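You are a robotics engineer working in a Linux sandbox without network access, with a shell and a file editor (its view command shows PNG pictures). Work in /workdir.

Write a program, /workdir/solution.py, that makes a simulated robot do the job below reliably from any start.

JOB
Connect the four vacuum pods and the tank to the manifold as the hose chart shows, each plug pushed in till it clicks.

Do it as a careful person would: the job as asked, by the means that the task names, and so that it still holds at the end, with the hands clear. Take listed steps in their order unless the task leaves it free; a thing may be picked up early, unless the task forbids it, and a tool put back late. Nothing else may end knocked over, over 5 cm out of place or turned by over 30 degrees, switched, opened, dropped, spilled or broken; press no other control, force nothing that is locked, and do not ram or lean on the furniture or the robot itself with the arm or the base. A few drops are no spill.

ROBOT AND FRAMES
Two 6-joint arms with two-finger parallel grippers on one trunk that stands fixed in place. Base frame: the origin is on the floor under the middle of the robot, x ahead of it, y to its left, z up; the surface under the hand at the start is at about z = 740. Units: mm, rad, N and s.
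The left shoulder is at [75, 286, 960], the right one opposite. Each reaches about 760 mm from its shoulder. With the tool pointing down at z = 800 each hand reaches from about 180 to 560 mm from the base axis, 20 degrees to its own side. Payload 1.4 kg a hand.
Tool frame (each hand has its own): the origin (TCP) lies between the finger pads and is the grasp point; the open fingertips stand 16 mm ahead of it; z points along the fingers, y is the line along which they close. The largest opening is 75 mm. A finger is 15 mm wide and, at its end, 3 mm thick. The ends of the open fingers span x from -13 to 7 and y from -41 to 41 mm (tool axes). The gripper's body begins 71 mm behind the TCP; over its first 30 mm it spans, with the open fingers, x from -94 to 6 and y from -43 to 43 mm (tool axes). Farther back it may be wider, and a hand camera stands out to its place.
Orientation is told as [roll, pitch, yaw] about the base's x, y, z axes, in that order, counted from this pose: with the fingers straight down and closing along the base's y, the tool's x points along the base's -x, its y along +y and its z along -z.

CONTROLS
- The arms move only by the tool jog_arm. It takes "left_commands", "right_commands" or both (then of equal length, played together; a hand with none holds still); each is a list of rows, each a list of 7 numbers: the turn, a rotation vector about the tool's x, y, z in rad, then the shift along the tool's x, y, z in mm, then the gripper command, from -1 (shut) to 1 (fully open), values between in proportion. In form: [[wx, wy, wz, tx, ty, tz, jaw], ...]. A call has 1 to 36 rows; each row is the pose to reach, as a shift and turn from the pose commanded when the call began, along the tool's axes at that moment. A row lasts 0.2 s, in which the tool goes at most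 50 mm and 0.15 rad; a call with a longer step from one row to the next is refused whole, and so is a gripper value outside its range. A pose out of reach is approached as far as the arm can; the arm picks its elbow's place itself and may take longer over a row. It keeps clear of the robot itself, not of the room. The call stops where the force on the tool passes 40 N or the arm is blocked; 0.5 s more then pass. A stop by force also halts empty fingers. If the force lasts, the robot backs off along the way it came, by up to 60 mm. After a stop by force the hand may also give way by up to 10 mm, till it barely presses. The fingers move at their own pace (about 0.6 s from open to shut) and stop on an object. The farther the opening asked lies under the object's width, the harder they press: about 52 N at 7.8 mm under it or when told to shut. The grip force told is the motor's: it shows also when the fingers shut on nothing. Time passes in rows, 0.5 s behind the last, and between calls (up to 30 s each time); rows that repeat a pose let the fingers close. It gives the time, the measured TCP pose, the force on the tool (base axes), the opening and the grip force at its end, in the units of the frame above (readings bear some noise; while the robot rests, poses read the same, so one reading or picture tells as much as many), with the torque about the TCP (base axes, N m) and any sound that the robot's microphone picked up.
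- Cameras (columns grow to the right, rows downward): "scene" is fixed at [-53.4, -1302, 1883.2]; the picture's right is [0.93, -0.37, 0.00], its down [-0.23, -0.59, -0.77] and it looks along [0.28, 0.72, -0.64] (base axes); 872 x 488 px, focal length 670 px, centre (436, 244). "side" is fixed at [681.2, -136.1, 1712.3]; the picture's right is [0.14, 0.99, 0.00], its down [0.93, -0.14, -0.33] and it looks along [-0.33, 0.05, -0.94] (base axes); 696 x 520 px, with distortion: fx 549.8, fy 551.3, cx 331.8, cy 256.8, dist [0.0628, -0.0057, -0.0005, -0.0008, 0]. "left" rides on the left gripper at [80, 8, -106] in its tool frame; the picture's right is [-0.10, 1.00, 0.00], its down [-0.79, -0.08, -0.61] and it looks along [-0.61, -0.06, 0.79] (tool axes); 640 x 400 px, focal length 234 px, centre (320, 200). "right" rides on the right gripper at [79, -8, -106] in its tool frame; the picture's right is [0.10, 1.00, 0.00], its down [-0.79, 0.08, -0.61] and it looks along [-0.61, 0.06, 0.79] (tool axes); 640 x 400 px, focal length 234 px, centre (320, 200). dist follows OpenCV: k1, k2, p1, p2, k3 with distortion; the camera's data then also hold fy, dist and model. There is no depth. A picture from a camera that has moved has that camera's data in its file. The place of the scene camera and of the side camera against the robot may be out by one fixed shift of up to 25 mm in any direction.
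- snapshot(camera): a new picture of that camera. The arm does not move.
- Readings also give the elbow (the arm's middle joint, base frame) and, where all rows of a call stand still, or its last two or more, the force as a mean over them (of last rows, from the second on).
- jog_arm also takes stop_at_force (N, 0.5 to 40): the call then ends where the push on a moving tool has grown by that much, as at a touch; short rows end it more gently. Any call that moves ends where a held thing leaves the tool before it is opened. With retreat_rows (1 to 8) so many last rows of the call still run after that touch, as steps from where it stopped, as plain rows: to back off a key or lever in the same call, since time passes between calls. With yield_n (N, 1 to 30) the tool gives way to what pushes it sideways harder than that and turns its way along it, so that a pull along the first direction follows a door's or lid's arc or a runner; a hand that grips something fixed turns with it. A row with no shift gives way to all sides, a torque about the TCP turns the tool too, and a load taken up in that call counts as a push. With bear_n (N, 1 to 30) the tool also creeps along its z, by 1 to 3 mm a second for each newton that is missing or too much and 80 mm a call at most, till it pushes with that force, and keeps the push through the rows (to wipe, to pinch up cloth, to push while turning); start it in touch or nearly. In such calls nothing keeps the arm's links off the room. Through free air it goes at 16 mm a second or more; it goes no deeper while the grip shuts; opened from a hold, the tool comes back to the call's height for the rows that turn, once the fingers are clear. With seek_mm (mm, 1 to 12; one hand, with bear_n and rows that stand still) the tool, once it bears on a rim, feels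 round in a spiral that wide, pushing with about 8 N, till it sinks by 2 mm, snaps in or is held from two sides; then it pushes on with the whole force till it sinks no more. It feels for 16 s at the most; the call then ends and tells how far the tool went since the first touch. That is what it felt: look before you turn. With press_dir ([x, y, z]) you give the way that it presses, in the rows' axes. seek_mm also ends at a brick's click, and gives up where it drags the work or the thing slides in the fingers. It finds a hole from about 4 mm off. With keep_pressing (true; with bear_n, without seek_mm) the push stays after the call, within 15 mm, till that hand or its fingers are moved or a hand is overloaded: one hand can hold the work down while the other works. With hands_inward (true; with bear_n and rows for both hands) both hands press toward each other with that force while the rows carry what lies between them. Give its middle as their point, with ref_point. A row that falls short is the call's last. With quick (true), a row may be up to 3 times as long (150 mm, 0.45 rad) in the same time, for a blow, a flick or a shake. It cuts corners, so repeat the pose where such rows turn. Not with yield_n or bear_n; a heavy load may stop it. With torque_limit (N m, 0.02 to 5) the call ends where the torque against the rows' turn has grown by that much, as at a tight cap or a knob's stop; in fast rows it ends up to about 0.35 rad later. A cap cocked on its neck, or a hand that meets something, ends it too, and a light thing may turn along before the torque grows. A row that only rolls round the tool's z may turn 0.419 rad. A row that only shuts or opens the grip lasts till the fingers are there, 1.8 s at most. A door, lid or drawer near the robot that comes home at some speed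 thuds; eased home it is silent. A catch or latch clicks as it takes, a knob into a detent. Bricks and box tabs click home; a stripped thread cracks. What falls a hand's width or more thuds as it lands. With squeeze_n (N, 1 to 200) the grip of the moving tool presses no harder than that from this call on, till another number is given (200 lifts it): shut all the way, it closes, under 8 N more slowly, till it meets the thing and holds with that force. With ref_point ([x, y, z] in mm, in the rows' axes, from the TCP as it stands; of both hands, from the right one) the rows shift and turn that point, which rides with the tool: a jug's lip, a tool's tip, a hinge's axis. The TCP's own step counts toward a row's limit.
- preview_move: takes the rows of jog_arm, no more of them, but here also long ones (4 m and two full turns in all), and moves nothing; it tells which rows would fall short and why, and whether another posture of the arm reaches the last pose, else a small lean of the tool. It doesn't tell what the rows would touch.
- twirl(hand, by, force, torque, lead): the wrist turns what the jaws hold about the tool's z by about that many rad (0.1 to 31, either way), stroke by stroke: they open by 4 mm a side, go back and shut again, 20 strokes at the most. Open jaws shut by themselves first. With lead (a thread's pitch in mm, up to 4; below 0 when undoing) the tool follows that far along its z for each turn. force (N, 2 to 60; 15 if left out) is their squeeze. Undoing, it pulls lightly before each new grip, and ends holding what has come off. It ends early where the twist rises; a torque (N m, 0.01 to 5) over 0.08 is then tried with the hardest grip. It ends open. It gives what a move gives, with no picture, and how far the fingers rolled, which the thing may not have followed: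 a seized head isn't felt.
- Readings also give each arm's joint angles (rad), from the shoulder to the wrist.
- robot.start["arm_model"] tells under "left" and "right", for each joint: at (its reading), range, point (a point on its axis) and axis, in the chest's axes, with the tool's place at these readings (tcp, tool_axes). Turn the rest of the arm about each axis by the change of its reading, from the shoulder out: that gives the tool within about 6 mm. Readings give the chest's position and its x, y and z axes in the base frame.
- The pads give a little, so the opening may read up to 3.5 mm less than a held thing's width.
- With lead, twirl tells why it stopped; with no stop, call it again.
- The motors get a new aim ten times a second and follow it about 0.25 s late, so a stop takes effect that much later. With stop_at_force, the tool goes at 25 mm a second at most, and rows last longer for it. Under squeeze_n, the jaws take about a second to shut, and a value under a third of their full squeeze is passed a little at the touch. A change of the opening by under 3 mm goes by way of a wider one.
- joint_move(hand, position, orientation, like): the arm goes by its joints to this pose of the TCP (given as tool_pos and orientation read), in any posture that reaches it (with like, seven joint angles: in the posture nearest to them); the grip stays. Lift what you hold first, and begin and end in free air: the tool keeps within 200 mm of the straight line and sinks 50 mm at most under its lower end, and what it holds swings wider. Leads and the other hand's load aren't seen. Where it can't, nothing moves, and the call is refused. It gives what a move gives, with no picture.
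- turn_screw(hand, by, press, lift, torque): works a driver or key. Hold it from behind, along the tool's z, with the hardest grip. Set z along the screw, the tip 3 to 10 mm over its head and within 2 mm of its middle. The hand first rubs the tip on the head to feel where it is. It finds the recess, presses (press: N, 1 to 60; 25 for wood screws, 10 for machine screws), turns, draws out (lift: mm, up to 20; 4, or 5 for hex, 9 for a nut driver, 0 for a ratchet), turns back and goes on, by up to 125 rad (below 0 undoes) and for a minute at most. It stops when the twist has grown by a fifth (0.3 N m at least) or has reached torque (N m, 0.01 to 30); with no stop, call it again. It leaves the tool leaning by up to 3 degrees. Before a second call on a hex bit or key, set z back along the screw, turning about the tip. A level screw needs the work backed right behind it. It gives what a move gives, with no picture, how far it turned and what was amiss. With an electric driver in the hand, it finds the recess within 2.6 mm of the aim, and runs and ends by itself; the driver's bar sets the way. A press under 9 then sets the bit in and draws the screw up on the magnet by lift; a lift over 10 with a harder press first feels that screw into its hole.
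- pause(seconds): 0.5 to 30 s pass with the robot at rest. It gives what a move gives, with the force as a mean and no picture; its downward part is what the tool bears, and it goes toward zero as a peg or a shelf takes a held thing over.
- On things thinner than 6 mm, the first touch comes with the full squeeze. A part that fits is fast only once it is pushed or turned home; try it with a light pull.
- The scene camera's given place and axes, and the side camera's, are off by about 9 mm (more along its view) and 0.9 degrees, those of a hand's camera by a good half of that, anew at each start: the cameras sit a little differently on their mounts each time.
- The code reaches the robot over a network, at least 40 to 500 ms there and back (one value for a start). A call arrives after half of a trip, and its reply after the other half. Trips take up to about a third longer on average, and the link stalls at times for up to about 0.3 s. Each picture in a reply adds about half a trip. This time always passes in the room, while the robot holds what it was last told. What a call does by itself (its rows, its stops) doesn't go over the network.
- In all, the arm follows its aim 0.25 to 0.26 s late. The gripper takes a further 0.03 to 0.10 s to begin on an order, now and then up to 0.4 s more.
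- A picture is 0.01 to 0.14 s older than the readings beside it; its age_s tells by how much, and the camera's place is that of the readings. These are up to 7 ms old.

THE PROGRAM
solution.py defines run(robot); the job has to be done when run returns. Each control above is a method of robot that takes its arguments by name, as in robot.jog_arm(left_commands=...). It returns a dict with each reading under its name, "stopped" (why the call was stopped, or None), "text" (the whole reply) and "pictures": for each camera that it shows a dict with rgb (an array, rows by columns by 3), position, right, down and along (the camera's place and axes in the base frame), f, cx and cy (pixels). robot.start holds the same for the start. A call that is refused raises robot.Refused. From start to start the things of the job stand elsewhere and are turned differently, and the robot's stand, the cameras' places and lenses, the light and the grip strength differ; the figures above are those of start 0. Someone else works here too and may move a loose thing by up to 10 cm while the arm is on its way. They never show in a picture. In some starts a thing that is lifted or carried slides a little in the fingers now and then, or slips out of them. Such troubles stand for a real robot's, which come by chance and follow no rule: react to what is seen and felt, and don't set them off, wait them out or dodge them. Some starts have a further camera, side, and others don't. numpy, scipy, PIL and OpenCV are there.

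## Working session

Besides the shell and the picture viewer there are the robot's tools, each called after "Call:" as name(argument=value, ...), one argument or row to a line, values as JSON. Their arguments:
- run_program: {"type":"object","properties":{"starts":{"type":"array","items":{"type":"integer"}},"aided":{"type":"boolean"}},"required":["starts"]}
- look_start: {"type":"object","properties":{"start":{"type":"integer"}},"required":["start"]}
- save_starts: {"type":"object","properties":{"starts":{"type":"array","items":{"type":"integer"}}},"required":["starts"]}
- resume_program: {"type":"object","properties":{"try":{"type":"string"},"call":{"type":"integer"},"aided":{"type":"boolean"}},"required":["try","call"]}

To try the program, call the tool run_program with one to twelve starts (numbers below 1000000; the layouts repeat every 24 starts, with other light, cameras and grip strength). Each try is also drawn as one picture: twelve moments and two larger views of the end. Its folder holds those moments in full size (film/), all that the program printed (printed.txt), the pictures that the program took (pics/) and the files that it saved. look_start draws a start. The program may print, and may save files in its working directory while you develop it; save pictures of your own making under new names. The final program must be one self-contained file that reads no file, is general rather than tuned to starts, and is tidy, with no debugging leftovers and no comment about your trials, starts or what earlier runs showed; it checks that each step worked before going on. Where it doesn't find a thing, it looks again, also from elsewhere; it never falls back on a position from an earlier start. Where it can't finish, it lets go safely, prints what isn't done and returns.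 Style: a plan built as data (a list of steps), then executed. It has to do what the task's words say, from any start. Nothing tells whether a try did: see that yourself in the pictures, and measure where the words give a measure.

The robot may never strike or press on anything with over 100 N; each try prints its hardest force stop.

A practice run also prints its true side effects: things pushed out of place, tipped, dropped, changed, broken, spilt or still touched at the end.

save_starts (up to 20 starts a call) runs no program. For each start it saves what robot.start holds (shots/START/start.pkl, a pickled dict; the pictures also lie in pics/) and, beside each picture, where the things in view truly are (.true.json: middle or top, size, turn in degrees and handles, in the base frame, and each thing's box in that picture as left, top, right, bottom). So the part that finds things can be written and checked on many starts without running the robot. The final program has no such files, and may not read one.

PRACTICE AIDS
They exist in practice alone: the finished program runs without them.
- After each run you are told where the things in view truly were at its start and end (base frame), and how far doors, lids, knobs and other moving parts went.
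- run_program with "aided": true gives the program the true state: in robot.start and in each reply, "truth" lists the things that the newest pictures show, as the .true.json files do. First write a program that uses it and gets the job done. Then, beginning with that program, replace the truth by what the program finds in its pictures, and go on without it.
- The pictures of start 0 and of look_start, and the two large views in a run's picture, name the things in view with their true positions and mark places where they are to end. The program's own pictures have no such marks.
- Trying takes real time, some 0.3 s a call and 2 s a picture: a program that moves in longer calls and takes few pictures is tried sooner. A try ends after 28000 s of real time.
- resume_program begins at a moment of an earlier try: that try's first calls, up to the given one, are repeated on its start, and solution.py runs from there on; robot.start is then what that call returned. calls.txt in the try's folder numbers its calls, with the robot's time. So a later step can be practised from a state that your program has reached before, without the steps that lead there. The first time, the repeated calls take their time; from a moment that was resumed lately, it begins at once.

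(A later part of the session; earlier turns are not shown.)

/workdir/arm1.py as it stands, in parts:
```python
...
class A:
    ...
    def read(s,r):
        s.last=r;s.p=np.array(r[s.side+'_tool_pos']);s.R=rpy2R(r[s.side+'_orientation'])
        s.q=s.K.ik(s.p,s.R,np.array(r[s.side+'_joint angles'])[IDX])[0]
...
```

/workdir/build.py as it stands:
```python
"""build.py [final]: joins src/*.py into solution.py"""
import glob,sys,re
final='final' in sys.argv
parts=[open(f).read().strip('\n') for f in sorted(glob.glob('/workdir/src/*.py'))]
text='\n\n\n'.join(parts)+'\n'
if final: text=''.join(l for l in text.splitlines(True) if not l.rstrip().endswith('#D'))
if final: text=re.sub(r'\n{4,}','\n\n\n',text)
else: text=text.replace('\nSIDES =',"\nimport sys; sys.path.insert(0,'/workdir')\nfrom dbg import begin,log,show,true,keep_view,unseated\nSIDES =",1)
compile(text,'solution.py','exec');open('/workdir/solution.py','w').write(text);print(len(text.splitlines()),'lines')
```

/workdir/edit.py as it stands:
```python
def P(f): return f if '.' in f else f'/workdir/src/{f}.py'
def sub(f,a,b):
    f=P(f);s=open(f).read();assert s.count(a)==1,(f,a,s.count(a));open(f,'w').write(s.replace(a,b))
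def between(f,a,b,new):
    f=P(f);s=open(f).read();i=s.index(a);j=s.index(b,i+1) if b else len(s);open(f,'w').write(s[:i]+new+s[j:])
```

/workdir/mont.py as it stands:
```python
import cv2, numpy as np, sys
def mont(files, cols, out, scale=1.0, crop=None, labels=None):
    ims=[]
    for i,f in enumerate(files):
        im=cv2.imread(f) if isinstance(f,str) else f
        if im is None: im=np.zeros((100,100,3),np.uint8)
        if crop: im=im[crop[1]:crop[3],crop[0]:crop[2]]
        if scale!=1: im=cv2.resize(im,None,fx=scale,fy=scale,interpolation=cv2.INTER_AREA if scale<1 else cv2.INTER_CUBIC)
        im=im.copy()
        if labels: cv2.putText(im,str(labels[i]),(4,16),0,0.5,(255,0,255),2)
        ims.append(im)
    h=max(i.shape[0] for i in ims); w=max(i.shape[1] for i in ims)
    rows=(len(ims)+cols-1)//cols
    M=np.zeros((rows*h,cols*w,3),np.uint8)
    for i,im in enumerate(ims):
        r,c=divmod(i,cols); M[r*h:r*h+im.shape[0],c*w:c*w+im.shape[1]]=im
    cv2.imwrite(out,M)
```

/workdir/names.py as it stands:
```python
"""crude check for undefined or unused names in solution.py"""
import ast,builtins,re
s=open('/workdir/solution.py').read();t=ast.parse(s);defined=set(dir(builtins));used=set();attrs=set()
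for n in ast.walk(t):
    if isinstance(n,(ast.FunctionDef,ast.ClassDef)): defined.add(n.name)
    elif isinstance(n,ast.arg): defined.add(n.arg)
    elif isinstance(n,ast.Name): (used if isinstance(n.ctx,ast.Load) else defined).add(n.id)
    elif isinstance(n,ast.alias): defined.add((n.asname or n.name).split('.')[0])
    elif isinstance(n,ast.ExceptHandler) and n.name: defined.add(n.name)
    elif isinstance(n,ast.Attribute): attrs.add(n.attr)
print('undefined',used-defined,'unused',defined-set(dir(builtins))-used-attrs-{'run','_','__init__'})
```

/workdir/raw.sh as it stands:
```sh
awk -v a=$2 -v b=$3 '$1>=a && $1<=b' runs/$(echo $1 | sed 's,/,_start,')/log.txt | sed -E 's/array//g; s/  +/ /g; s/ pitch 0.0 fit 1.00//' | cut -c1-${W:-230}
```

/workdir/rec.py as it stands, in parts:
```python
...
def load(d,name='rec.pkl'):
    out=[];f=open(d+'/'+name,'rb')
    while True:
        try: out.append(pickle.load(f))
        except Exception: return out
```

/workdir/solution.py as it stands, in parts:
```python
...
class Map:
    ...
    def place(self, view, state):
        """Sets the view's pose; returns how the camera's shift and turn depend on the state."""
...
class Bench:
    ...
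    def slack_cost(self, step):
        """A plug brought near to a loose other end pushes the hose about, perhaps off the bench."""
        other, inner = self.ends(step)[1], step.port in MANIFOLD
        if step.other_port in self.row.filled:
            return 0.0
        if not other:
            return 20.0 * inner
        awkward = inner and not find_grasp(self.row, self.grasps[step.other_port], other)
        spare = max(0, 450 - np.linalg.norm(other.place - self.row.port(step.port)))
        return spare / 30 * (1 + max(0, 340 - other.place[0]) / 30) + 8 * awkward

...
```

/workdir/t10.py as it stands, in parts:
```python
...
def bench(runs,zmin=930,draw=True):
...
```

View /workdir/v/a.png

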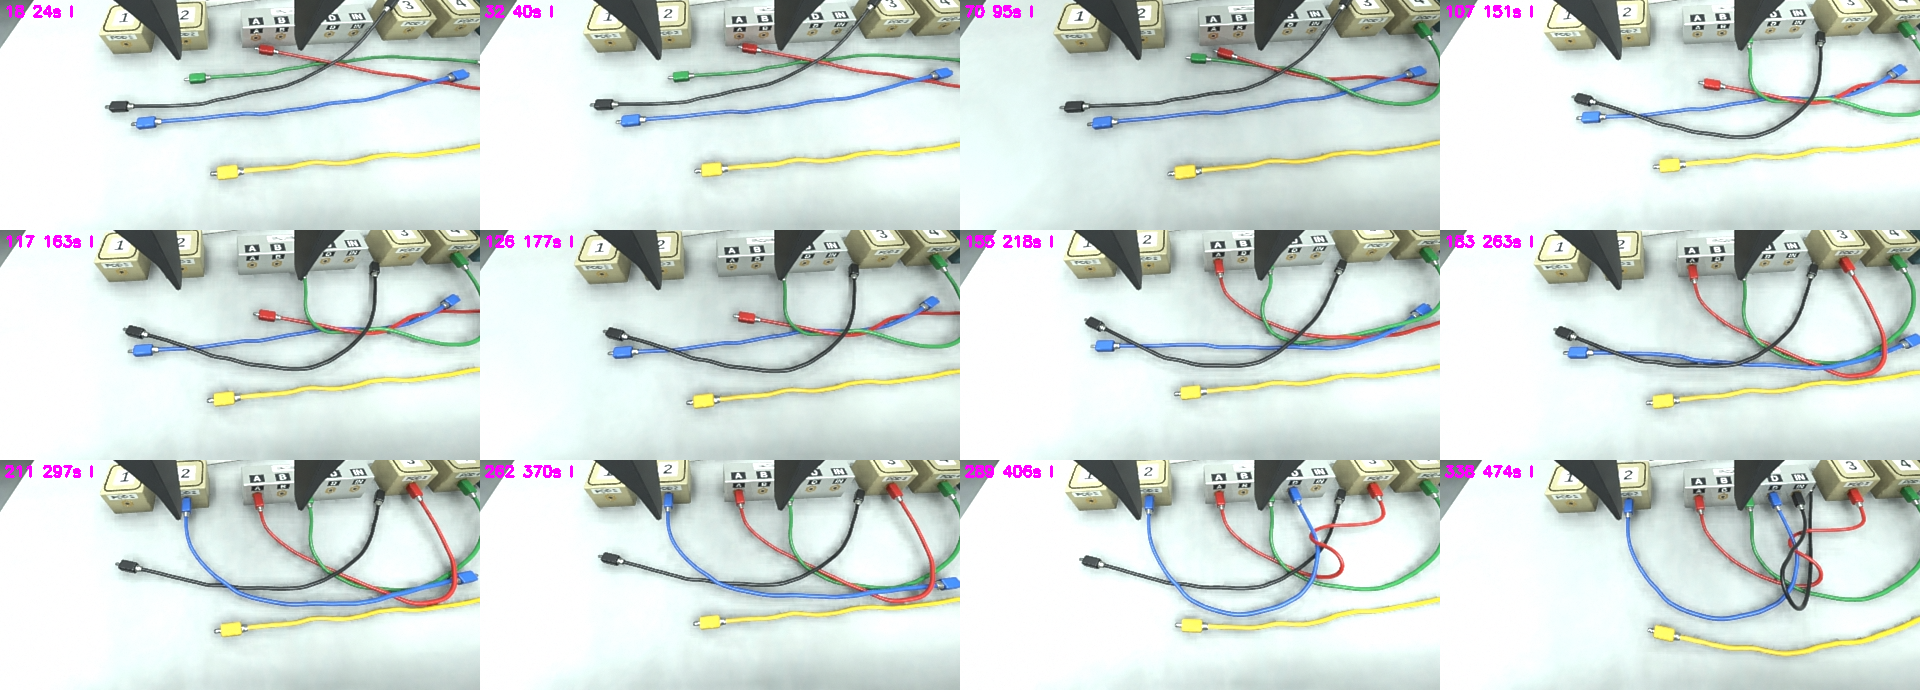

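```bash
cd /workdir; for r in 032_start38 032_start62 035_start110 036_start134 040_start518; do echo == $r; grep -E "MOVE|RESULT|pop" runs/$r/log.txt | awk '/MOVE/{printf "\n%s", $0} /RESULT/{printf " => %s %s", $(NF-1), $NF} /pop/{printf " POP"}' | sed 's/  */ /g; s/MOVE //' | cut -c1-150 | grep -vE "yellow"; done; grep seen runs/040_start518/log.txt | head -12 | sed 's/.*black/black/' | cut -c1-80
```

```text
== 032_start38

33 55 green POD 4 right Plug green [ 389.0 -255.0 747.4] yaw -104.6 pitch 0.0 fit 0.73 2.10 => True True
63 106 green C left Plug green [426.0 185.0 747.4] yaw 75.4 pitch 0.0 fit 0.65 0.00 => True True
87 146 black TANK right Plug black [449.0 -87.0 747.4] yaw -29.2 pitch 0.0 fit 0.69 0.00 => True True
115 189 black IN right Plug black [369.0 107.0 747.4] yaw 69.2 pitch 0.0 fit 0.63 2.11 => True True
153 244 red A left Plug red [392.0 105.0 747.4] yaw 55.4 pitch 0.0 fit 0.62 0.00 => True True
177 281 red POD 3 right Plug red [ 333.0 -281.0 747.4] yaw -75.4 pitch 0.0 fit 0.70 0.00 => True True
201 318 blue POD 2 left Plug blue [340.0 353.0 747.4] yaw 80.0 pitch 0.0 fit 0.74 0.00 => True True
225 355 blue D left Plug blue [ 309.0 -141.0 747.4] yaw -69.2 pitch 0.0 fit 0.68 0.00 => False False
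238 376 blue D left Plug blue [ 293.0 -137.0 747.4] yaw -80.0 pitch 0.0 fit 0.71 7.63 => True True
== 032_start62

33 47 green POD 4 right Plug green [ 390.0 -255.0 747.4] yaw -104.6 pitch 0.0 fit 0.73 2.10 => True True
63 92 green C left Plug green [429.0 184.0 747.4] yaw 80.0 pitch 0.0 fit 0.61 0.00 => True True
87 126 black TANK right Plug black [455.0 -84.0 747.4] yaw -33.8 pitch 0.0 fit 0.74 0.00 => False False
93 136 black TANK right Plug black [452.0 -84.0 747.4] yaw -29.2 pitch 0.0 fit 0.60 5.00 => True True
120 173 black IN right Plug black [352.0 108.0 747.4] yaw 64.6 pitch 0.0 fit 0.66 0.35 => True True
144 207 red A left Plug red [379.0 137.0 747.4] yaw 70.8 pitch 0.0 fit 0.61 0.00 => True True
172 247 red POD 3 right Plug red [ 338.0 -297.0 747.4] yaw -84.6 pitch 0.0 fit 0.66 0.00 => False False
200 287 red POD 3 right Plug red [ 312.0 -297.0 747.4] yaw -93.8 pitch 0.0 fit 0.72 6.53 => True True
243 341 blue POD 2 left Plug blue [342.0 342.0 747.4] yaw 80.0 pitch 0.0 fit 0.80 0.00 => True True
267 374 blue D left Plug blue [ 291.0 -143.0 747.4] yaw -95.4 pitch 0.0 fit 0.69 1.75 => False False
295 410 blue D left Plug blue [ 285.0 -162.0 747.4] yaw -93.8 pitch 0.0 fit 0.73 6.23 => False False
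323 447 blue D left Plug blue [ 288.0 -163.0 747.4] yaw -93.8 pitch 0.0 fit 0.73 11.05 => True True
== 035_start110

33 53 green POD 4 right Plug green [ 391.0 -254.0 747.4] yaw -104.6 pitch 0.0 fit 0.74 2.10 => True True
64 100 black TANK left Piece black [430.6 -36.0 747.4] yaw 115.5 pitch 0.0 fit 1.00 TO [-59.3 69.8 0.0 0.0] 13.65 => True False
80 125 black TANK right Plug black [422.0 -55.0 747.4] yaw -64.6 pitch 0.0 fit 0.81 1.00 => True True
105 162 black IN right Plug black [355.0 108.0 747.4] yaw 60.0 pitch 0.0 fit 0.74 2.46 => True True
133 204 green C right Plug green [441.0 170.0 747.4] yaw 80.0 pitch 0.0 fit 0.66 2.40 => True True
158 243 red POD 3 right Plug red [ 316.0 -364.0 747.4] yaw -100.0 pitch 0.0 fit 0.70 0.00 => True True
189 290 red A left Piece red [339.6 68.0 747.4] yaw -158.8 pitch 0.0 fit 1.00 TO [-59.6 -27.9 0.0 0.0] 13.65 POP => True False
217 325 green C left Plug green [345.0 117.0 747.4] yaw 49.2 pitch 0.0 fit 0.73 0.00 => True True
245 368 red A left Plug red [435.0 100.0 747.4] yaw 26.2 pitch 0.0 fit 0.68 4.50 => True True
270 406 blue POD 2 left Plug blue [331.0 386.0 747.4] yaw 75.4 pitch 0.0 fit 0.78 0.00 => True True
298 447 blue D left Plug blue [ 326.0 -117.0 747.4] yaw 6.2 pitch 0.0 fit 0.57 0.00 => False False
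314 471 blue D right Piece blue [316.9 -91.8 747.4] yaw 109.3 pitch 0.0 fit 1.00 TO [-18.5 52.9 0.0 0.0] 12.85 => False False
389 588 blue D right Piece blue [295.6 -33.1 747.4] yaw 110.4 pitch 0.0 fit 1.00 TO [-15.6 72.5 0.0 0.0] 13.65 => False False
402 609 blue D left Plug blue [ 332.0 -121.0 747.4] yaw -70.8 pitch 0.0 fit 0.59 5.00 => True True
== 036_start134

33 57 green POD 4 right Plug green [ 390.0 -256.0 747.4] yaw -104.6 pitch 0.0 fit 0.70 2.10 => True True
64 111 green C right Plug green [434.0 181.0 747.4] yaw 80.0 pitch 0.0 fit 0.64 2.40 => True True
92 159 black TANK right Plug black [457.0 -82.0 747.4] yaw -26.2 pitch 0.0 fit 0.63 0.00 => False False
100 172 red A left Plug red [389.0 136.0 747.4] yaw 70.8 pitch 0.0 fit 0.61 0.00 => True True
126 218 red POD 3 right Plug red [ 342.0 -298.0 747.4] yaw -84.6 pitch 0.0 fit 0.71 0.00 => True True
151 260 blue POD 2 left Plug blue [339.0 334.0 747.4] yaw 84.6 pitch 0.0 fit 0.70 4.04 => True True
176 303 blue D left Plug blue [ 297.0 -137.0 747.4] yaw -80.0 pitch 0.0 fit 0.72 0.00 => False False
215 362 black TANK right Plug black [451.0 -84.0 747.4] yaw -40.0 pitch 0.0 fit 0.68 5.00 => True True
243 407 black IN right Plug black [277.0 120.0 747.4] yaw 90.8 pitch 0.0 fit 0.65 8.60 => True True
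268 449 blue D left Plug blue [ 278.0 -154.0 747.4] yaw -104.6 pitch 0.0 fit 0.71 8.51 => False False
278 469 blue D right Piece blue [343.0 -13.0 747.4] yaw -107.4 pitch 0.0 fit 1.00 TO [26.9 85.9 0.0 0.0] 12.49 => False False
338 583 blue D right Piece blue [322.5 -54.9 747.4] yaw -122.9 pitch 0.0 fit 1.00 TO [ 7.4 66.7 0.0 -0.2] 12.51 => True False
354 610 blue D left Plug blue [ 274.0 -132.0 747.4] yaw -115.4 pitch 0.0 fit 0.77 10.88 => True True
== 040_start518

33 43 green POD 4 right Plug green [ 391.0 -254.0 747.4] yaw -104.6 pitch 0.0 fit 0.75 2.10 => True True
64 86 green C left Plug green [439.0 177.0 747.4] yaw 70.8 pitch 0.0 fit 0.69 2.40 => True True
92 124 black TANK right Plug black [ 342.0 -147.0 747.4] yaw -75.4 pitch 0.0 fit 0.72 2.10 => False False
102 142 black TANK right Plug black [ 339.0 -149.0 747.4] yaw -84.6 pitch 0.0 fit 0.64 7.45 => False False
109 155 red POD 3 right Plug red [ 338.0 -385.0 747.4] yaw -90.8 pitch 0.0 fit 0.73 0.00 => True True
134 189 red A left Plug red [420.0 105.0 747.4] yaw 30.8 pitch 0.0 fit 0.64 1.00 => True True
159 221 black IN left Plug black [360.0 367.0 747.4] yaw 70.8 pitch 0.0 fit 0.77 9.33 => True True
184 255 black TANK right Plug black [ 385.0 -346.0 747.4] yaw -80.0 pitch 0.0 fit 0.81 0.00 => True True
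209 288 blue POD 2 left Plug blue [328.0 317.0 747.4] yaw 75.4 pitch 0.0 fit 0.78 0.00 => True True
234 321 blue D left Plug blue [ 268.0 -132.0 747.4] yaw -95.4 pitch 0.0 fit 0.77 0.00 => True True
black (365 381 89 0.77) 
black (368 378 85 0.80) 
black (368 378 85 0.80) 
black (367 385 85 0.81) 
black (365 380 89 0.78); green (404 260 91 0.68) (388 -255 -100 0.66); red (448 
black (368 379 85 0.80); green (409 256 89 0.70) (391 -254 -105 0.75); red (452 
black (368 379 85 0.80); green (409 256 89 0.70) (391 -254 -105 0.75); red (452 
black (365 381 80 0.78); green (439 177 71 0.69); red (441 133 65 0.64) (312 -36
black (370 382 89 0.81); green (439 177 71 0.69); red (441 133 65 0.64) (315 -36
black (370 382 89 0.81); green (439 177 71 0.69); red (441 133 65 0.64) (315 -36
black (360 355 69 0.79) (341 -152 -66 0.64); red (338 -387 -94 0.73); blue (327 
black (360 355 69 0.79) (342 -147 -75 0.72); red (408 66 20 0.62) (340 -387 -91 
```

```bash
cd /workdir; python - <<'E'
import glob,json,cv2,numpy as np
from mont import mont
d='runs/041_start566'
T={int(l.split()[0]):float(l.split()[1]) for l in open(d+'/calls.txt')}
L=[]
for f in sorted(glob.glob(d+'/pics/*_[lr]*t.json'),key=lambda f:int(f.split('/')[-1].split('_')[0])):
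    n=int(f.split('/')[-1].split('_')[0]);j=json.load(open(f));p=j['position']
    if n and p[2]<1020 and (130<T[n]<177 or 400<T[n]<530): L.append((n,f));print(n,T[n],np.round(p))
ims=[cv2.imread(f[:-4]+'png')[::-1,::-1][120:,120:520].copy() for n,f in L[:20]]
mont(ims,4,'v/a.png',labels=[f"{n} {T[n]:.0f}s {f.split('_')[-1][0]}" for n,f in L[:20]])
E
```

```text
95 132.7 [267.  89. 816.]
111 154.7 [325. -18. 868.]
121 167.7 [325. -14. 867.]
292 409.2 [193. 103. 883.]
295 416.0 [210.  98. 828.]
300 422.5 [189. 111. 801.]
308 433.1 [188. 112. 832.]
315 442.1 [314. 250. 884.]
317 444.6 [313. 250. 829.]
322 451.6 [316. 251. 800.]
324 455.4 [251.  35. 850.]
327 458.9 [269.   0. 820.]
348 487.4 [325. 205. 926.]
362 506.2 [227. 137. 932.]
377 528.0 [252.  40. 927.]
```

View /workdir/v/a.png

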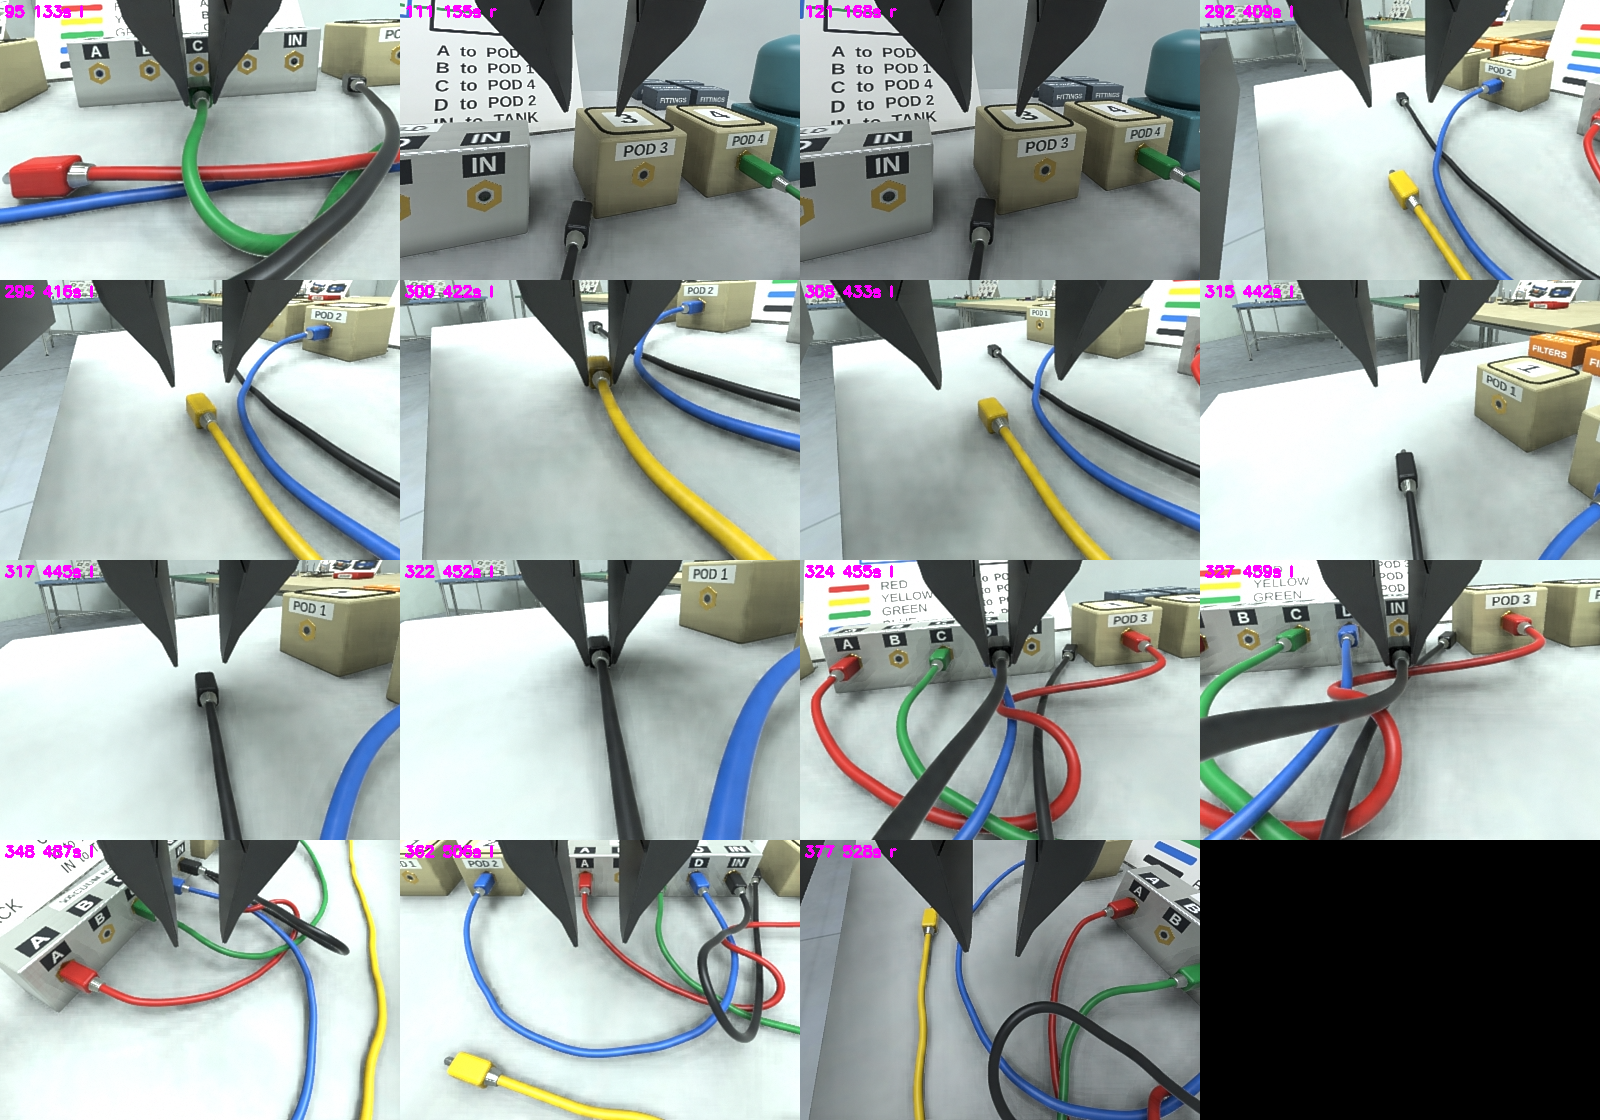

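```bash
cd /workdir; sh raw.sh 032/62 87 100 | cut -c1-220; sh raw.sh 036/134 92 100 | cut -c1-220;  sh raw.sh 036/134 215 225 | cut -c1-220; sh raw.sh 032/38 87 100 | cut -c1-220; grep -v '#D$' src/e_plug.py | sed -n 1,125p
```

```text
87 126 seen black (362 356 71 0.79) (455 -84 -34 0.74); red (380 136 69 0.63) (313 -371 -106 0.73); blue (334 333 85 0.70) (371 -185 -69 0.67); yellow (258 221 89 0.84) (261 -305 -91 0.83) 
87 126 option TANK 0.00 6 Plug None
87 126 MOVE black TANK right Plug black [455.0 -84.0 747.4] yaw -33.8 pitch 0.0 fit 0.74 0.00
89 132 high black [429.0 -66.0 747.4] yaw 140.0 pitch 0.0 fit 0.47 None
90 133 RESULT TANK False False
93 136 seen black (364 358 71 0.78) (452 -84 -29 0.60); red (381 137 65 0.61) (311 -370 -109 0.74); blue (335 334 89 0.69) (368 -184 -71 0.67); yellow (260 221 89 0.84) (260 -303 -91 0.82) 
93 136 option IN 13.07 6 Plug None
93 136 option TANK 5.00 8 Plug None
93 136 MOVE black TANK right Plug black [452.0 -84.0 747.4] yaw -29.2 pitch 0.0 fit 0.60 5.00
95 142 high black [456.0 -84.0 747.4] yaw -24.6 pitch 0.0 fit 0.51 (0.7330382858376184, 0, 0, False)
97 144 low black [452.3 -80.7 751.0] yaw -26.4 pitch -3.0 fit 0.73 0.00 TRUE 466 -72 749 t85
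100 147 down [-0.2 0.0 0.6] TRUE 466 -72 749 t85
92 159 seen black (369 373 80 0.78) (457 -82 -26 0.63); red (390 129 66 0.61) (313 -371 -105 0.84); blue (341 326 85 0.79) (369 -188 -75 0.65); yellow (263 218 89 0.82) (260 -304 -89 0.82) 
92 159 option TANK 0.00 6 Plug None
92 159 MOVE black TANK right Plug black [457.0 -82.0 747.4] yaw -26.2 pitch 0.0 fit 0.63 0.00
94 166 MISS [('right', ([446.2, -76.7, 837.2, -0.5, 0.7, 0.0]), ([-12.8, 6.8, -3.5])), ('left', ([ 270.0, 400.0, 1020.0, 0.0, 0.0, 0.0]), ([-2.0, -2.2, -2.2]))]
95 166 high black [456.0 -84.0 747.4] yaw 104.6 pitch 0.0 fit 0.45 None
97 170 RESULT TANK False False
98 172 resync right [ 13.0 38.6 -56.2 17.6 -6.9 8.7]
100 172 seen black (366 374 80 0.78); red (389 136 71 0.61) (312 -371 -105 0.71); blue (338 329 89 0.69) (370 -188 -71 0.64); yellow (263 217 89 0.84) (260 -304 -91 0.82) 
100 172 option IN 20.00 6 Plug None
100 172 option TANK 12.85 8 Piece [-66.1 29.0 0.0 0.0]
100 172 option POD 3 5.71 15 Plug None
100 172 option A 0.00 15 Plug None
100 172 MOVE red A left Plug red [389.0 136.0 747.4] yaw 70.8 pitch 0.0 fit 0.61 0.00
215 362 seen black (371 390 75 0.79) (451 -84 -40 0.68); blue (299 -140 -80 0.72); yellow (263 217 89 0.83) (261 -306 -91 0.82) 
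215 362 option IN 12.95 6 Plug None
215 362 option TANK 5.00 8 Plug None
215 362 MOVE black TANK right Plug black [451.0 -84.0 747.4] yaw -40.0 pitch 0.0 fit 0.68 5.00
218 369 high black [453.0 -83.0 747.4] yaw -44.6 pitch 0.0 fit 0.56 (0.7330382858376184, 0, 0, False)
220 372 low black [452.3 -81.8 749.9] yaw -43.0 pitch 7.7 fit 0.63 0.00 TRUE 462 -69 748 t88
223 377 down [ 0.4 -0.9 1.0] TRUE 462 -69 748 t88
224 378 gap 14.20
225 378 grip black [-2.4 -0.0 15.1] yaw -180.0 pitch 34.2 fit 0.63 -> black [ 1.1 -0.1 14.9] yaw 180.0 pitch 42.4 fit 0.30 -2.76
87 146 seen black (368 359 71 0.79) (449 -87 -29 0.69); red (387 106 55 0.64) (328 -394 -100 0.73); blue (323 318 95 0.69) (367 -194 -60 0.67); yellow (259 218 89 0.85) (261 -306 -91 0.84) 
87 146 option TANK 0.00 6 Plug None
87 146 MOVE black TANK right Plug black [449.0 -87.0 747.4] yaw -29.2 pitch 0.0 fit 0.69 0.00
89 151 high black [450.0 -85.0 747.4] yaw -30.8 pitch 0.0 fit 0.53 (0.7330382858376184, 0, 0, False)
91 154 low black [447.6 -81.7 751.0] yaw -28.2 pitch 0.5 fit 0.79 0.00 TRUE 460 -73 748 t88
94 158 down [-0.2 -0.9 0.3] TRUE 460 -73 748 t87
95 160 gap 14.30
96 160 grip black [-1.8 -0.0 15.0] yaw 180.0 pitch 41.6 fit 0.79 -> black [-0.1 -0.1 14.8] yaw 180.0 pitch 45.3 fit 0.41 -1.38
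98 164 aside ['POD 3', 'IN', 'D', 'TANK'] [ 451.4 -332.2 771.0] black [-0.1 -0.1 14.8] yaw 180.0 pitch 45.3 fit 0.41
# ---------------------------------------------------------------- plugs

PLUG = np.array([13.2, 7.05, 7.05])  # half sizes of a plug's body; its x points along the pin
PIN_TIP = 22.8
FERRULE = 5.4  # radius of the metal cone behind the body
ROUNDING = 2.0
LYING = TABLE + 7.4
HOSE_LEVEL = TABLE + 5
HOSE_LENGTH = 480.0
CREDIBLE = 0.57  # a bare hose is seldom more like a plug than this
CORNERS = np.array([(x, y, z) for x in (-1, 1) for y in (-1, 1) for z in (-1, 1)]) * (PLUG - ROUNDING)
# Points by which a plug is known: on its flanks and ends, along body and ferrule, and where its hose may run.
RIM = np.array([(x, y, 0) for y in (-5, 5) for x in (-10, -5, 0, 5, 10)]
               + [(x, y, 0) for x in (11.2, -11.2) for y in (-4.5, 0, 4.5)])
RIM_NORMALS = np.repeat([(0, -1, 0), (0, 1, 0), (1, 0, 0), (-1, 0, 0)], [5, 5, 3, 3], axis=0)
SPINE = np.array([(x, 0, 3) for x in (-8, -4, 0, 4, 8, -16.5, -18.5)])
TRAIL = np.array([(x, y, -2) for y in np.linspace(-16, 16, 9) for x in (-28, -35, -42)])
KINKS = np.linspace(-1.6, 1.6, 13)
ROOTS = np.array([[[(-21 - way * np.cos(kink + curl * way), aside + way * np.sin(kink + curl * way), -1.5)
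                    for way in range(4, 25, 5)]
                   for curl in (-0.018, 0, 0.018) for aside in (-2.5, 0, 2.5)] for kink in KINKS])


class Plug(namedtuple("Plug", "colour place axes fit")):
    """A plug's pose, and the part of its outline that the pictures bear out."""

    @property
    def yaw(self):
        return np.arctan2(self.axes[1, 0], self.axes[0, 0])

    @property
    def dip(self):
        return -np.arcsin(self.axes[2, 0])

    @property
    def tip(self):
        return self.at([PIN_TIP, 0, 0])

    def at(self, offsets):
        return self.place + offsets @ self.axes.T


class Piece(Plug):
    """A short piece of a hose; its x points along the hose toward the end in question."""


def outline(eye, place, axes):
    """Points along a plug's outline as seen from the eye, and the outward normals there."""
    corners, sight = place + CORNERS @ axes.T, unit(place - eye)
    across = unit(np.cross(sight, [0.3, 0.5, 0.8]))
    local = (corners - eye) @ np.array([across, np.cross(sight, across), sight]).T
    hull = corners[cv2.convexHull((1000 * local[:, :2] / local[:, 2:]).astype(np.float32), returnPoints=False).ravel()]
    points, normals = [], []
    for a, b in zip(hull, np.roll(hull, -1, axis=0)):
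        normal = np.cross(unit(a - eye), b - a)
        count = int(np.linalg.norm(normal) / 1.2) + 1
        normal = unit(normal + 1e-9) * np.sign(normal @ (a - place))
        points.append(a + np.outer((np.arange(count) + 0.5) / count, b - a) + ROUNDING * normal)
        normals.append(np.tile(normal, (count, 1)))
    points, normals = np.vstack(points), np.vstack(normals)
    rear = place - PLUG[0] * axes[:, 0]
    behind, aside, above = (eye - rear) @ axes
    if behind > 0:
        return points, normals
    # Seen from behind, the ferrule hides a part of the outline, and its rim takes that part's place.
    ferrule = rear - np.outer([0, 4, 8, 12], axes[:, 0])
    free = np.linalg.norm(np.cross(points[:, None] - ferrule, sight), axis=2).min(1) > FERRULE + 0.5
    arc = np.arctan2(above, aside) + np.linspace(-1, 1, 10)
    radial = np.c_[0 * arc, np.cos(arc), np.sin(arc)] @ axes.T
    inward = unit(np.cross(np.cross(axes[:, 0], radial), sight))
    rim_normals = -inward * np.sign(inward @ axes[:, 0])[:, None]
    return np.vstack([points[free], rear + FERRULE * radial]), np.vstack([normals[free], rim_normals])


def edge_offsets(view, colour, points, normals, span):
    """How far outward the colour's edge lies from each outline point, and whether it shows."""
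    steps = np.linspace(-span, span, 25)
    share = view.at(view.share(colour), points[:, None] + normals[:, None] * steps[:, None])
    crossing = (share[:, :-1] >= 0.5) & (share[:, 1:] < 0.5)
    rows = np.arange(len(points))
    nearest = np.argmin(np.where(crossing, np.abs(steps[:-1] + steps[1:]), np.inf), axis=1)
    found = crossing[rows, nearest]
    inner, outer = share[rows, nearest], share[rows, nearest + 1]
    offsets = steps[nearest] + (steps[1] - steps[0]) * (inner - 0.5) / np.where(found, inner - outer, 1)
    return np.where(found, offsets, 0), found, np.isfinite(share[:, 12])


def fit_plug(views, guess, spread, spans=(7, 6, 4, 3, 2.5, 2, 2, 2)):
    """Fits a plug's outline to the views, as placed for the last of them.

    `spread` tells how far the guess may be out: shift and turn in the guess's own axes.
    Further unknowns are the blur's widening of the outline and a shift of each earlier view.
    """
    weights = np.r_[spread, 0.3, [1.0] * 3 * (len(views) - 1)] ** -2.0
    unknown = np.zeros(len(weights))
    for span in spans:
        place, axes = guess.place + guess.axes @ unknown[:3], guess.axes @ turn(unknown[3:6])
        normal, gradient, agreed, shown = np.diag(weights), -weights * unknown, 0, 0
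        for k, view in enumerate(reversed(views)):
            shift = slice(4 + 3 * k, 7 + 3 * k)
            centre = place + (unknown[shift] if k else 0)
            pixel = np.linalg.norm(centre - view.place) / view.focus
            points, normals = outline(view.place, centre, axes)
            blurred = points + normals * pixel * unknown[6]
            offsets, found, visible = edge_offsets(view, guess.colour, blurred, normals, span)
            slopes = np.zeros((len(points), len(unknown)))
            slopes[:, :3], slopes[:, 3:6] = normals @ guess.axes, np.cross(points - centre, normals) @ guess.axes
            slopes[:, 6] = pixel
            if k:
                slopes[:, shift] = normals
            trust = found / (1 + (offsets / (span / 5)) ** 2) / (span / 3 * max(pixel, 0.7)) ** 2
            normal += slopes.T @ (slopes * trust[:, None])
            gradient += slopes.T @ (trust * offsets)
            agreed += np.sum(found & (np.abs(offsets) < max(0.8, 0.8 * pixel)))
            shown += max(visible.sum(), 20)
        unknown += np.linalg.solve(normal, gradient)
    return Plug(guess.colour, guess.place + guess.axes @ unknown[:3], guess.axes @ turn(unknown[3:6]), agreed / shown)


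def fit_lying(high, low, plug):
    """Fits a plug to two views. Its hose or another one may hold it off the bench, all of it or its rear end."""
    sight = (high.place - plug.place) / (high.place - plug.place)[2]
    fits = []
    for height, dip in ((0, 0), (6, 0), (12, 0), (3, 0.2), (5, 0.35), (7, 0.5)):
        guess = plug._replace(place=plug.place + height * sight, axes=plug.axes @ euler(0, dip, 0))
```

Call:
save_starts(
  starts=[566],
)

```text
shots/566: start.pkl, pics/000_scene.true.json, pics/000_right.true.json, pics/000_left.true.json, pics/000_side.true.json
```

```bash
cd /workdir; grep -v '#D$' src/e_plug.py | sed -n 126,133p; grep -v '#D$' src/e_plug.py | sed -n '/^def likeness/,/^def follow_hose/p' | head -80; python - <<'E'
import glob,re,os
n=0;bad=[]
for f in sorted(glob.glob('runs/*/log.txt')):
    if int(f[5:8])<32: continue
    L=open(f).read().split('\n');mv=None
    for l in L:
        if ' MOVE ' in l: mv=l if ' Plug ' in l else None
        if mv and ' high ' in l:
            n+=1
            if l.rstrip().endswith('None'): bad.append((f[5:-8].replace('_start','/')+'*'*os.path.exists(f[:-7]+'views.pkl'),re.sub(r'\s+',' ',mv.split(' Plug ')[1].replace('pitch 0.0','').replace(' 747.4',''))[:48],re.sub(r'\s+',' ',l.replace('pitch 0.0','').replace(' 747.4',''))))
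print(n,len(bad))
for b in bad: print(*b,sep=' | ')
E
```

```text
        fit = fit_plug([high, low], guess, [10, 10, 4, 0.2, 0.04 + 0.1 * dip, 0.2])
        fits.append((fit.fit - 0.005 * abs(fit.place[2] - LYING - PLUG[0] * dip) - 0.08 * (dip > 0), fit))
    return max(fits, key=lambda fit: fit[0])[1]


def fit_rear(view, held):
    """Shifts a held plug, which shows from behind, so that its ferrule's rim fits the view."""
    arc = np.linspace(0, np.pi, 14)
def likeness(view, colour, places, yaw):
    """How like the view a plug at each place, pointing at this yaw, would be: about 0.8 at best."""
    axes, sights = euler(0, 0, yaw), unit(places - view.place)[:, None]
    normals = RIM_NORMALS @ axes.T
    far = np.sum(normals * sights, axis=2, keepdims=True)  # far edges show at the top, near ones at the bottom
    rim, normals = RIM @ axes.T + 5 * np.sign(far) * UP, unit(normals - far * sights)
    offsets = [rim, rim + 5.5 * normals, *(np.tile(part @ axes.T, (len(places), 1, 1)) for part in (SPINE, TRAIL))]
    points = places[:, None] + np.hstack(offsets)
    seen = np.nan_to_num(view.at(view.layers(colour), points), nan=-1.0).transpose(2, 0, 1)
    inside, outside, body, ferrule, trail = np.split(seen, np.cumsum([len(RIM), len(RIM), 5, 2]), axis=2)
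    level = np.maximum(np.sort(body[0])[:, -2, None], 1.5 * FAINT[colour])

    def step(inner, outer):
        """By how much the colour falls off; where something else is in the way, that tells little."""
        fall = np.clip((inner[0] - np.maximum(outer[0], 0)) / level, -0.3, 0.85)
        return fall + np.maximum(inner[1], np.abs(outer[1])) * (0.4 - fall) * np.where(fall > 0.4, 0.5, 1)

    right, left, nose, shoulders = (part.mean(1) for part in np.split(step(inside, outside), [5, 10, 13], axis=1))
    rays = np.split(trail, 9, axis=2)
    hose = np.max([step(rays[k], [np.maximum(rays[k - 2][0], rays[k + 2][0]), 0]).mean(1) for k in range(2, 7)], axis=0)
    rear = np.maximum(shoulders, step(body[..., :1], ferrule).max(1))
    parts = [np.minimum(right, left), (right + left) / 2, nose, rear, step(body, [0, 0]).mean(1), hose]
    return np.dot([0.12, 0.32, 0.28, 0.1, 0.08, 0.1], parts) - 0.04 * (colour == "black")  # shadows are black too


def rooted(view, plug):
    """How plainly a hose leaves from the plug's rear end, from 0 to 1."""
    ink, others = np.moveaxis(view.at(view.layers(plug.colour), plug.at(ROOTS)), -1, 0)
    shows = np.nan_to_num(np.maximum(np.minimum(ink / FAINT[plug.colour], 1), 0.3 * others), nan=0.3)
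    return np.max(0.75 * shows.mean(2) + 0.25 * shows.min(2) - 0.15 * np.abs(KINKS)[:, None])


def spot_plugs(view, colour, wanted, expected):
    """The likeliest plugs of a colour that lie on the bench, at places for which `wanted` holds."""
    grid = np.stack(np.meshgrid(np.arange(162.0, 600, 4), np.arange(-600.0, 600, 4), [LYING]), -1)[:, :, 0]
    inked = cv2.blur(np.nan_to_num(view.at(view.ink(colour), grid)), (3, 3)) > 0.75 * FAINT[colour]
    places = grid[inked & (np.linalg.norm(grid - view.place, axis=2) < 480)]
    places = places[wanted(places)]
    if not len(places):
        return []
    yaws = np.arange(-9, 9) * np.pi / 9
    scores = np.array([likeness(view, colour, places, yaw) for yaw in yaws])
    if expected:
        scores -= 0.15 * np.sin(yaws - expected.yaw)[:, None] ** 2
    plugs = []
    while scores.max() > 0.38 and len(plugs) < 3:
        yaw, place = (values[k] for values, k in zip((yaws, places), np.unravel_index(scores.argmax(), scores.shape)))
        scores[:, np.linalg.norm(places - place, axis=1) < 30] = 0
        near = place + list(product(range(-3, 4), range(-3, 4), [0]))
        ways = []
        for flip in (0, np.pi):
            fine = {trial: likeness(view, colour, near, trial) for trial in yaw + flip + np.linspace(-0.24, 0.24, 7)}
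            best = max(fine, key=lambda trial: fine[trial].max())
            ways.append(Plug(colour, near[fine[best].argmax()], euler(0, 0, best), fine[best].max()))
        roots = np.array([rooted(view, way) for way in ways])
        fits = np.array([way.fit for way in ways])
        # Where a hose leaves from both ends, this is more likely a part of the hose.
        plugs.append(ways[np.argmax(fits + roots)]._replace(fit=fits.max() - 0.2 * max(roots.min() - 0.2, 0)))
    return plugs


def crowding(views, colour, points):
    """The part of the points at which all views show a hose of another colour; mere shadows don't count."""
    shares = {other: np.fmin.reduce([view.at(view.share(other), points) for view in views])
              for other in COLOURS if other != colour}
    return np.any([share > (0.85 if other == "black" else 0.6) for other, share in shares.items()], axis=0).mean()


def clutter(views, plug):
    """The part of the fingers' room on and beside a plug that other hoses take up."""
    room = np.array([[(x, y, 12 if abs(y) < 8 else 4) for y in range(-18, 19, 2)] for x in range(-14, 9, 2)])
    return crowding(views, plug.colour, np.r_[plug.place[:2], TABLE] + room @ euler(0, 0, plug.yaw).T)


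def snared(view, held):
    """Whether the top of a held plug fails to show, as when another hose is caught between the fingers."""
    top = held.at(np.array([[(x, y, PLUG[2]) for x in np.linspace(-12, 4, 7)] for y in np.linspace(-5.5, 5.5, 12)]))
    hue, saturation, value = cv2.split(cv2.cvtColor(np.nan_to_num(view.in_hand(view.rgb, top)), cv2.COLOR_RGB2HSV))
    if held.colour == "black":
        foreign = (saturation > 0.4) & (saturation * value > 0.05)
1177 42
032/3 | yellow [211.0 109.0] yaw 109.2 fit 0.73 TO [ 64. | 462 1022 high yellow [206.0 105.0] yaw 106.2 fit 0.75 None
032/47 | green [ 381.0 -150.0 ] yaw -95.4 fit 0.61 TO [ - | 29 46 high green [ 384.0 -153.0 ] yaw -89.2 fit 0.71 None
032/62 | black [455.0 -84.0] yaw -33.8 fit 0.74 0.00 | 89 132 high black [429.0 -66.0] yaw 140.0 fit 0.47 None
032/62 | yellow [248.0 217.0] yaw 90.8 fit 0.85 TO [29.1  | 349 492 high yellow [252.0 217.0] yaw 93.8 fit 0.78 None
032/62 | yellow [249.0 218.0] yaw 90.8 fit 0.85 TO [29.1  | 355 505 high yellow [252.0 217.0] yaw 93.8 fit 0.78 None
033/1 | blue [ 345.0 -217.0 ] yaw -75.4 fit 0.64 11.00 | 186 312 high None None
033/75 | black [ 342.0 -106.0 ] yaw -80.0 fit 0.81 2.10 | 136 189 high black [ 344.0 -110.0 ] yaw -84.6 fit 0.79 None
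033/75 | yellow [269.0 127.0] yaw 64.6 fit 0.72 8.40 | 316 434 high yellow [263.0 138.0] yaw 73.8 fit 0.77 None
033/95 | green [ 381.0 -151.0 ] yaw -95.4 fit 0.62 TO [ - | 30 47 high green [ 384.0 -154.0 ] yaw -89.2 fit 0.73 None
035/115 | black [415.0 260.0] yaw 75.4 fit 0.80 12.75 | 226 359 high black [427.0 286.0] yaw 84.6 fit 0.76 None
035/115 | black [398.0 230.0] yaw 84.6 fit 0.81 5.00 | 234 370 high black [414.0 201.0] yaw -104.6 fit 0.44 None
036/123 | black [ 345.0 -110.0 ] yaw -80.0 fit 0.80 2.10 | 149 202 high black [ 345.0 -115.0 ] yaw -84.6 fit 0.81 None
036/123 | black [ 347.0 -111.0 ] yaw -80.0 fit 0.80 7.10 | 206 289 high black [ 344.0 -114.0 ] yaw -84.6 fit 0.81 None
036/123 | yellow [187.0 -65.0] yaw -89.2 fit 0.80 3.40 | 393 538 high yellow [183.0 -78.0] yaw -90.8 fit 0.67 None
036/124 | yellow [ 186.0 -135.0 ] yaw -100.0 fit 0.73 2.58 | 468 750 high yellow [ 183.0 -160.0 ] yaw -100.0 fit 0.76 None
036/129 | black [333.0 57.0] yaw 113.8 fit 0.61 1.93 | 301 483 high black [340.0 31.0] yaw -104.6 fit 0.56 None
036/129 | black [414.0 -71.0] yaw 13.8 fit 0.60 11.00 | 464 752 high black [411.0 -66.0] yaw -115.4 fit 0.49 None
036/134 | black [457.0 -82.0] yaw -26.2 fit 0.63 0.00 | 95 166 high black [456.0 -84.0] yaw 104.6 fit 0.45 None
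036/143 | yellow [186.0 319.0] yaw 95.4 fit 0.82 2.40 | 278 405 high yellow [185.0 325.0] yaw 95.4 fit 0.79 None
036/143 | yellow [187.0 44.0] yaw -95.4 fit 0.76 2.40 | 371 528 high yellow [186.0 42.0] yaw -95.4 fit 0.72 None
037/149 | black [397.0 61.0] yaw 70.8 fit 0.63 0.00 | 260 366 high black [390.0 29.0] yaw -120.0 fit 0.50 None
037/149 | black [365.0 82.0] yaw 106.2 fit 0.67 10.00 | 368 506 high black [364.0 91.0] yaw -73.8 fit 0.61 None
037/149 | black [377.0 -25.0] yaw -106.2 fit 0.58 5.91 | 485 685 high black [385.0 -18.0] yaw 93.8 fit 0.47 None
037/173 | black [419.0 -57.0] yaw -9.2 fit 0.66 0.00 | 323 481 high black [386.0 -80.0] yaw -180.0 fit 0.48 None
037/173 | yellow [457.0 30.0] yaw 133.8 fit 0.58 TO [-145. | 405 611 high yellow [468.0 23.0] yaw 35.4 fit 0.77 None
037/173 | black [365.0 21.0] yaw 29.2 fit 0.68 0.00 | 416 631 high black [365.0 -22.0] yaw 166.2 fit 0.48 None
037/173 | black [386.0 22.0] yaw 35.4 fit 0.73 5.00 | 490 758 high black [361.0 18.0] yaw -144.6 fit 0.49 None
037/173 | green [384.0 -19.0] yaw 146.2 fit 0.57 9.50 | 701 1086 high None None
037/173 | black [439.0 -54.0] yaw -40.0 fit 0.57 10.00 | 846 1334 high black [441.0 -59.0] yaw 135.4 fit 0.53 None
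037/173 | red [359.0 -32.0] yaw -24.6 fit 0.60 0.00 | 913 1449 high red [331.0 -5.0] yaw 160.0 fit 0.52 None
039/269 | black [ 365.0 -220.0 ] yaw -90.8 fit 0.57 0.00 | 259 428 high black [ 375.0 -235.0 ] yaw 100.0 fit 0.33 None
039/269 | black [341.0 60.0] yaw 70.8 fit 0.74 0.00 | 338 547 high black [331.0 31.0] yaw -100.0 fit 0.53 None
039/317 | blue [ 371.0 -190.0 ] yaw -84.6 fit 0.60 7.51 | 493 727 high None None
039/317 | blue [420.0 309.0] yaw 64.6 fit 0.59 5.00 | 504 746 high blue [398.0 281.0] yaw -129.2 fit 0.50 None
039/317 | blue [417.0 314.0] yaw 60.0 fit 0.57 10.01 | 541 815 high blue [397.0 273.0] yaw -130.8 fit 0.51 None
039/317 | blue [ 387.0 -141.0 ] yaw -84.6 fit 0.62 6.39 | 571 870 high blue [ 382.0 -121.0 ] yaw 84.6 fit 0.51 None
039/389* | yellow [441.0 -9.0] yaw 40.0 fit 0.74 0.00 | 122 184 high yellow [465.0 30.0] yaw 55.4 fit 0.67 None
039/485 | blue [ 364.0 -167.0 ] yaw 90.8 fit 0.58 2.81 | 186 307 high blue [ 369.0 -166.0 ] yaw -113.8 fit 0.56 None
040/509 | black [ 360.0 -114.0 ] yaw -84.6 fit 0.76 8.85 | 198 262 high black [ 357.0 -117.0 ] yaw -90.8 fit 0.76 None
040/513 | black [330.0 61.0] yaw 100.0 fit 0.61 1.40 | 287 418 high black [343.0 21.0] yaw -80.0 fit 0.58 None
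040/518* | black [ 339.0 -149.0 ] yaw -84.6 fit 0.64 7.45 | 105 150 high black [ 338.0 -160.0 ] yaw -95.4 fit 0.45 None
040/537 | yellow [215.0 138.0] yaw 130.8 fit 0.75 TO [68.1 | 136 188 high yellow [207.0 149.0] yaw 133.8 fit 0.81 None
```

```bash
cd /workdir; python - <<'E'
from edit import *
sub('i_bench','pushes the hose about, perhaps off the bench."""','pushes the hose about, off the bench or in between the fixtures."""')
sub('i_bench',"        return spare / 30 * (1 + max(0, 340 - other.place[0]) / 30) + 8 * awkward","        return spare / 30 * (1 + max(0, 340 - other.place[0]) / 30) + max(0, spare - 320) / 4 + 8 * awkward")
E
python build.py final; python names.py; awk 'length>120' solution.py; diff solution.py old/final_041.py; cp solution.py old/final_042.py; rm -rf old/src_042; cp -r src old/src_042
```

```text
1831 lines
undefined set() unused set()
1229c1229
<         """A plug brought near to a loose other end pushes the hose about, off the bench or in between the fixtures."""
---
>         """A plug brought near to a loose other end pushes the hose about, perhaps off the bench."""
1237c1237
<         return spare / 30 * (1 + max(0, 340 - other.place[0]) / 30) + max(0, spare - 320) / 4 + 8 * awkward
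---
>         return spare / 30 * (1 + max(0, 340 - other.place[0]) / 30) + 8 * awkward
```

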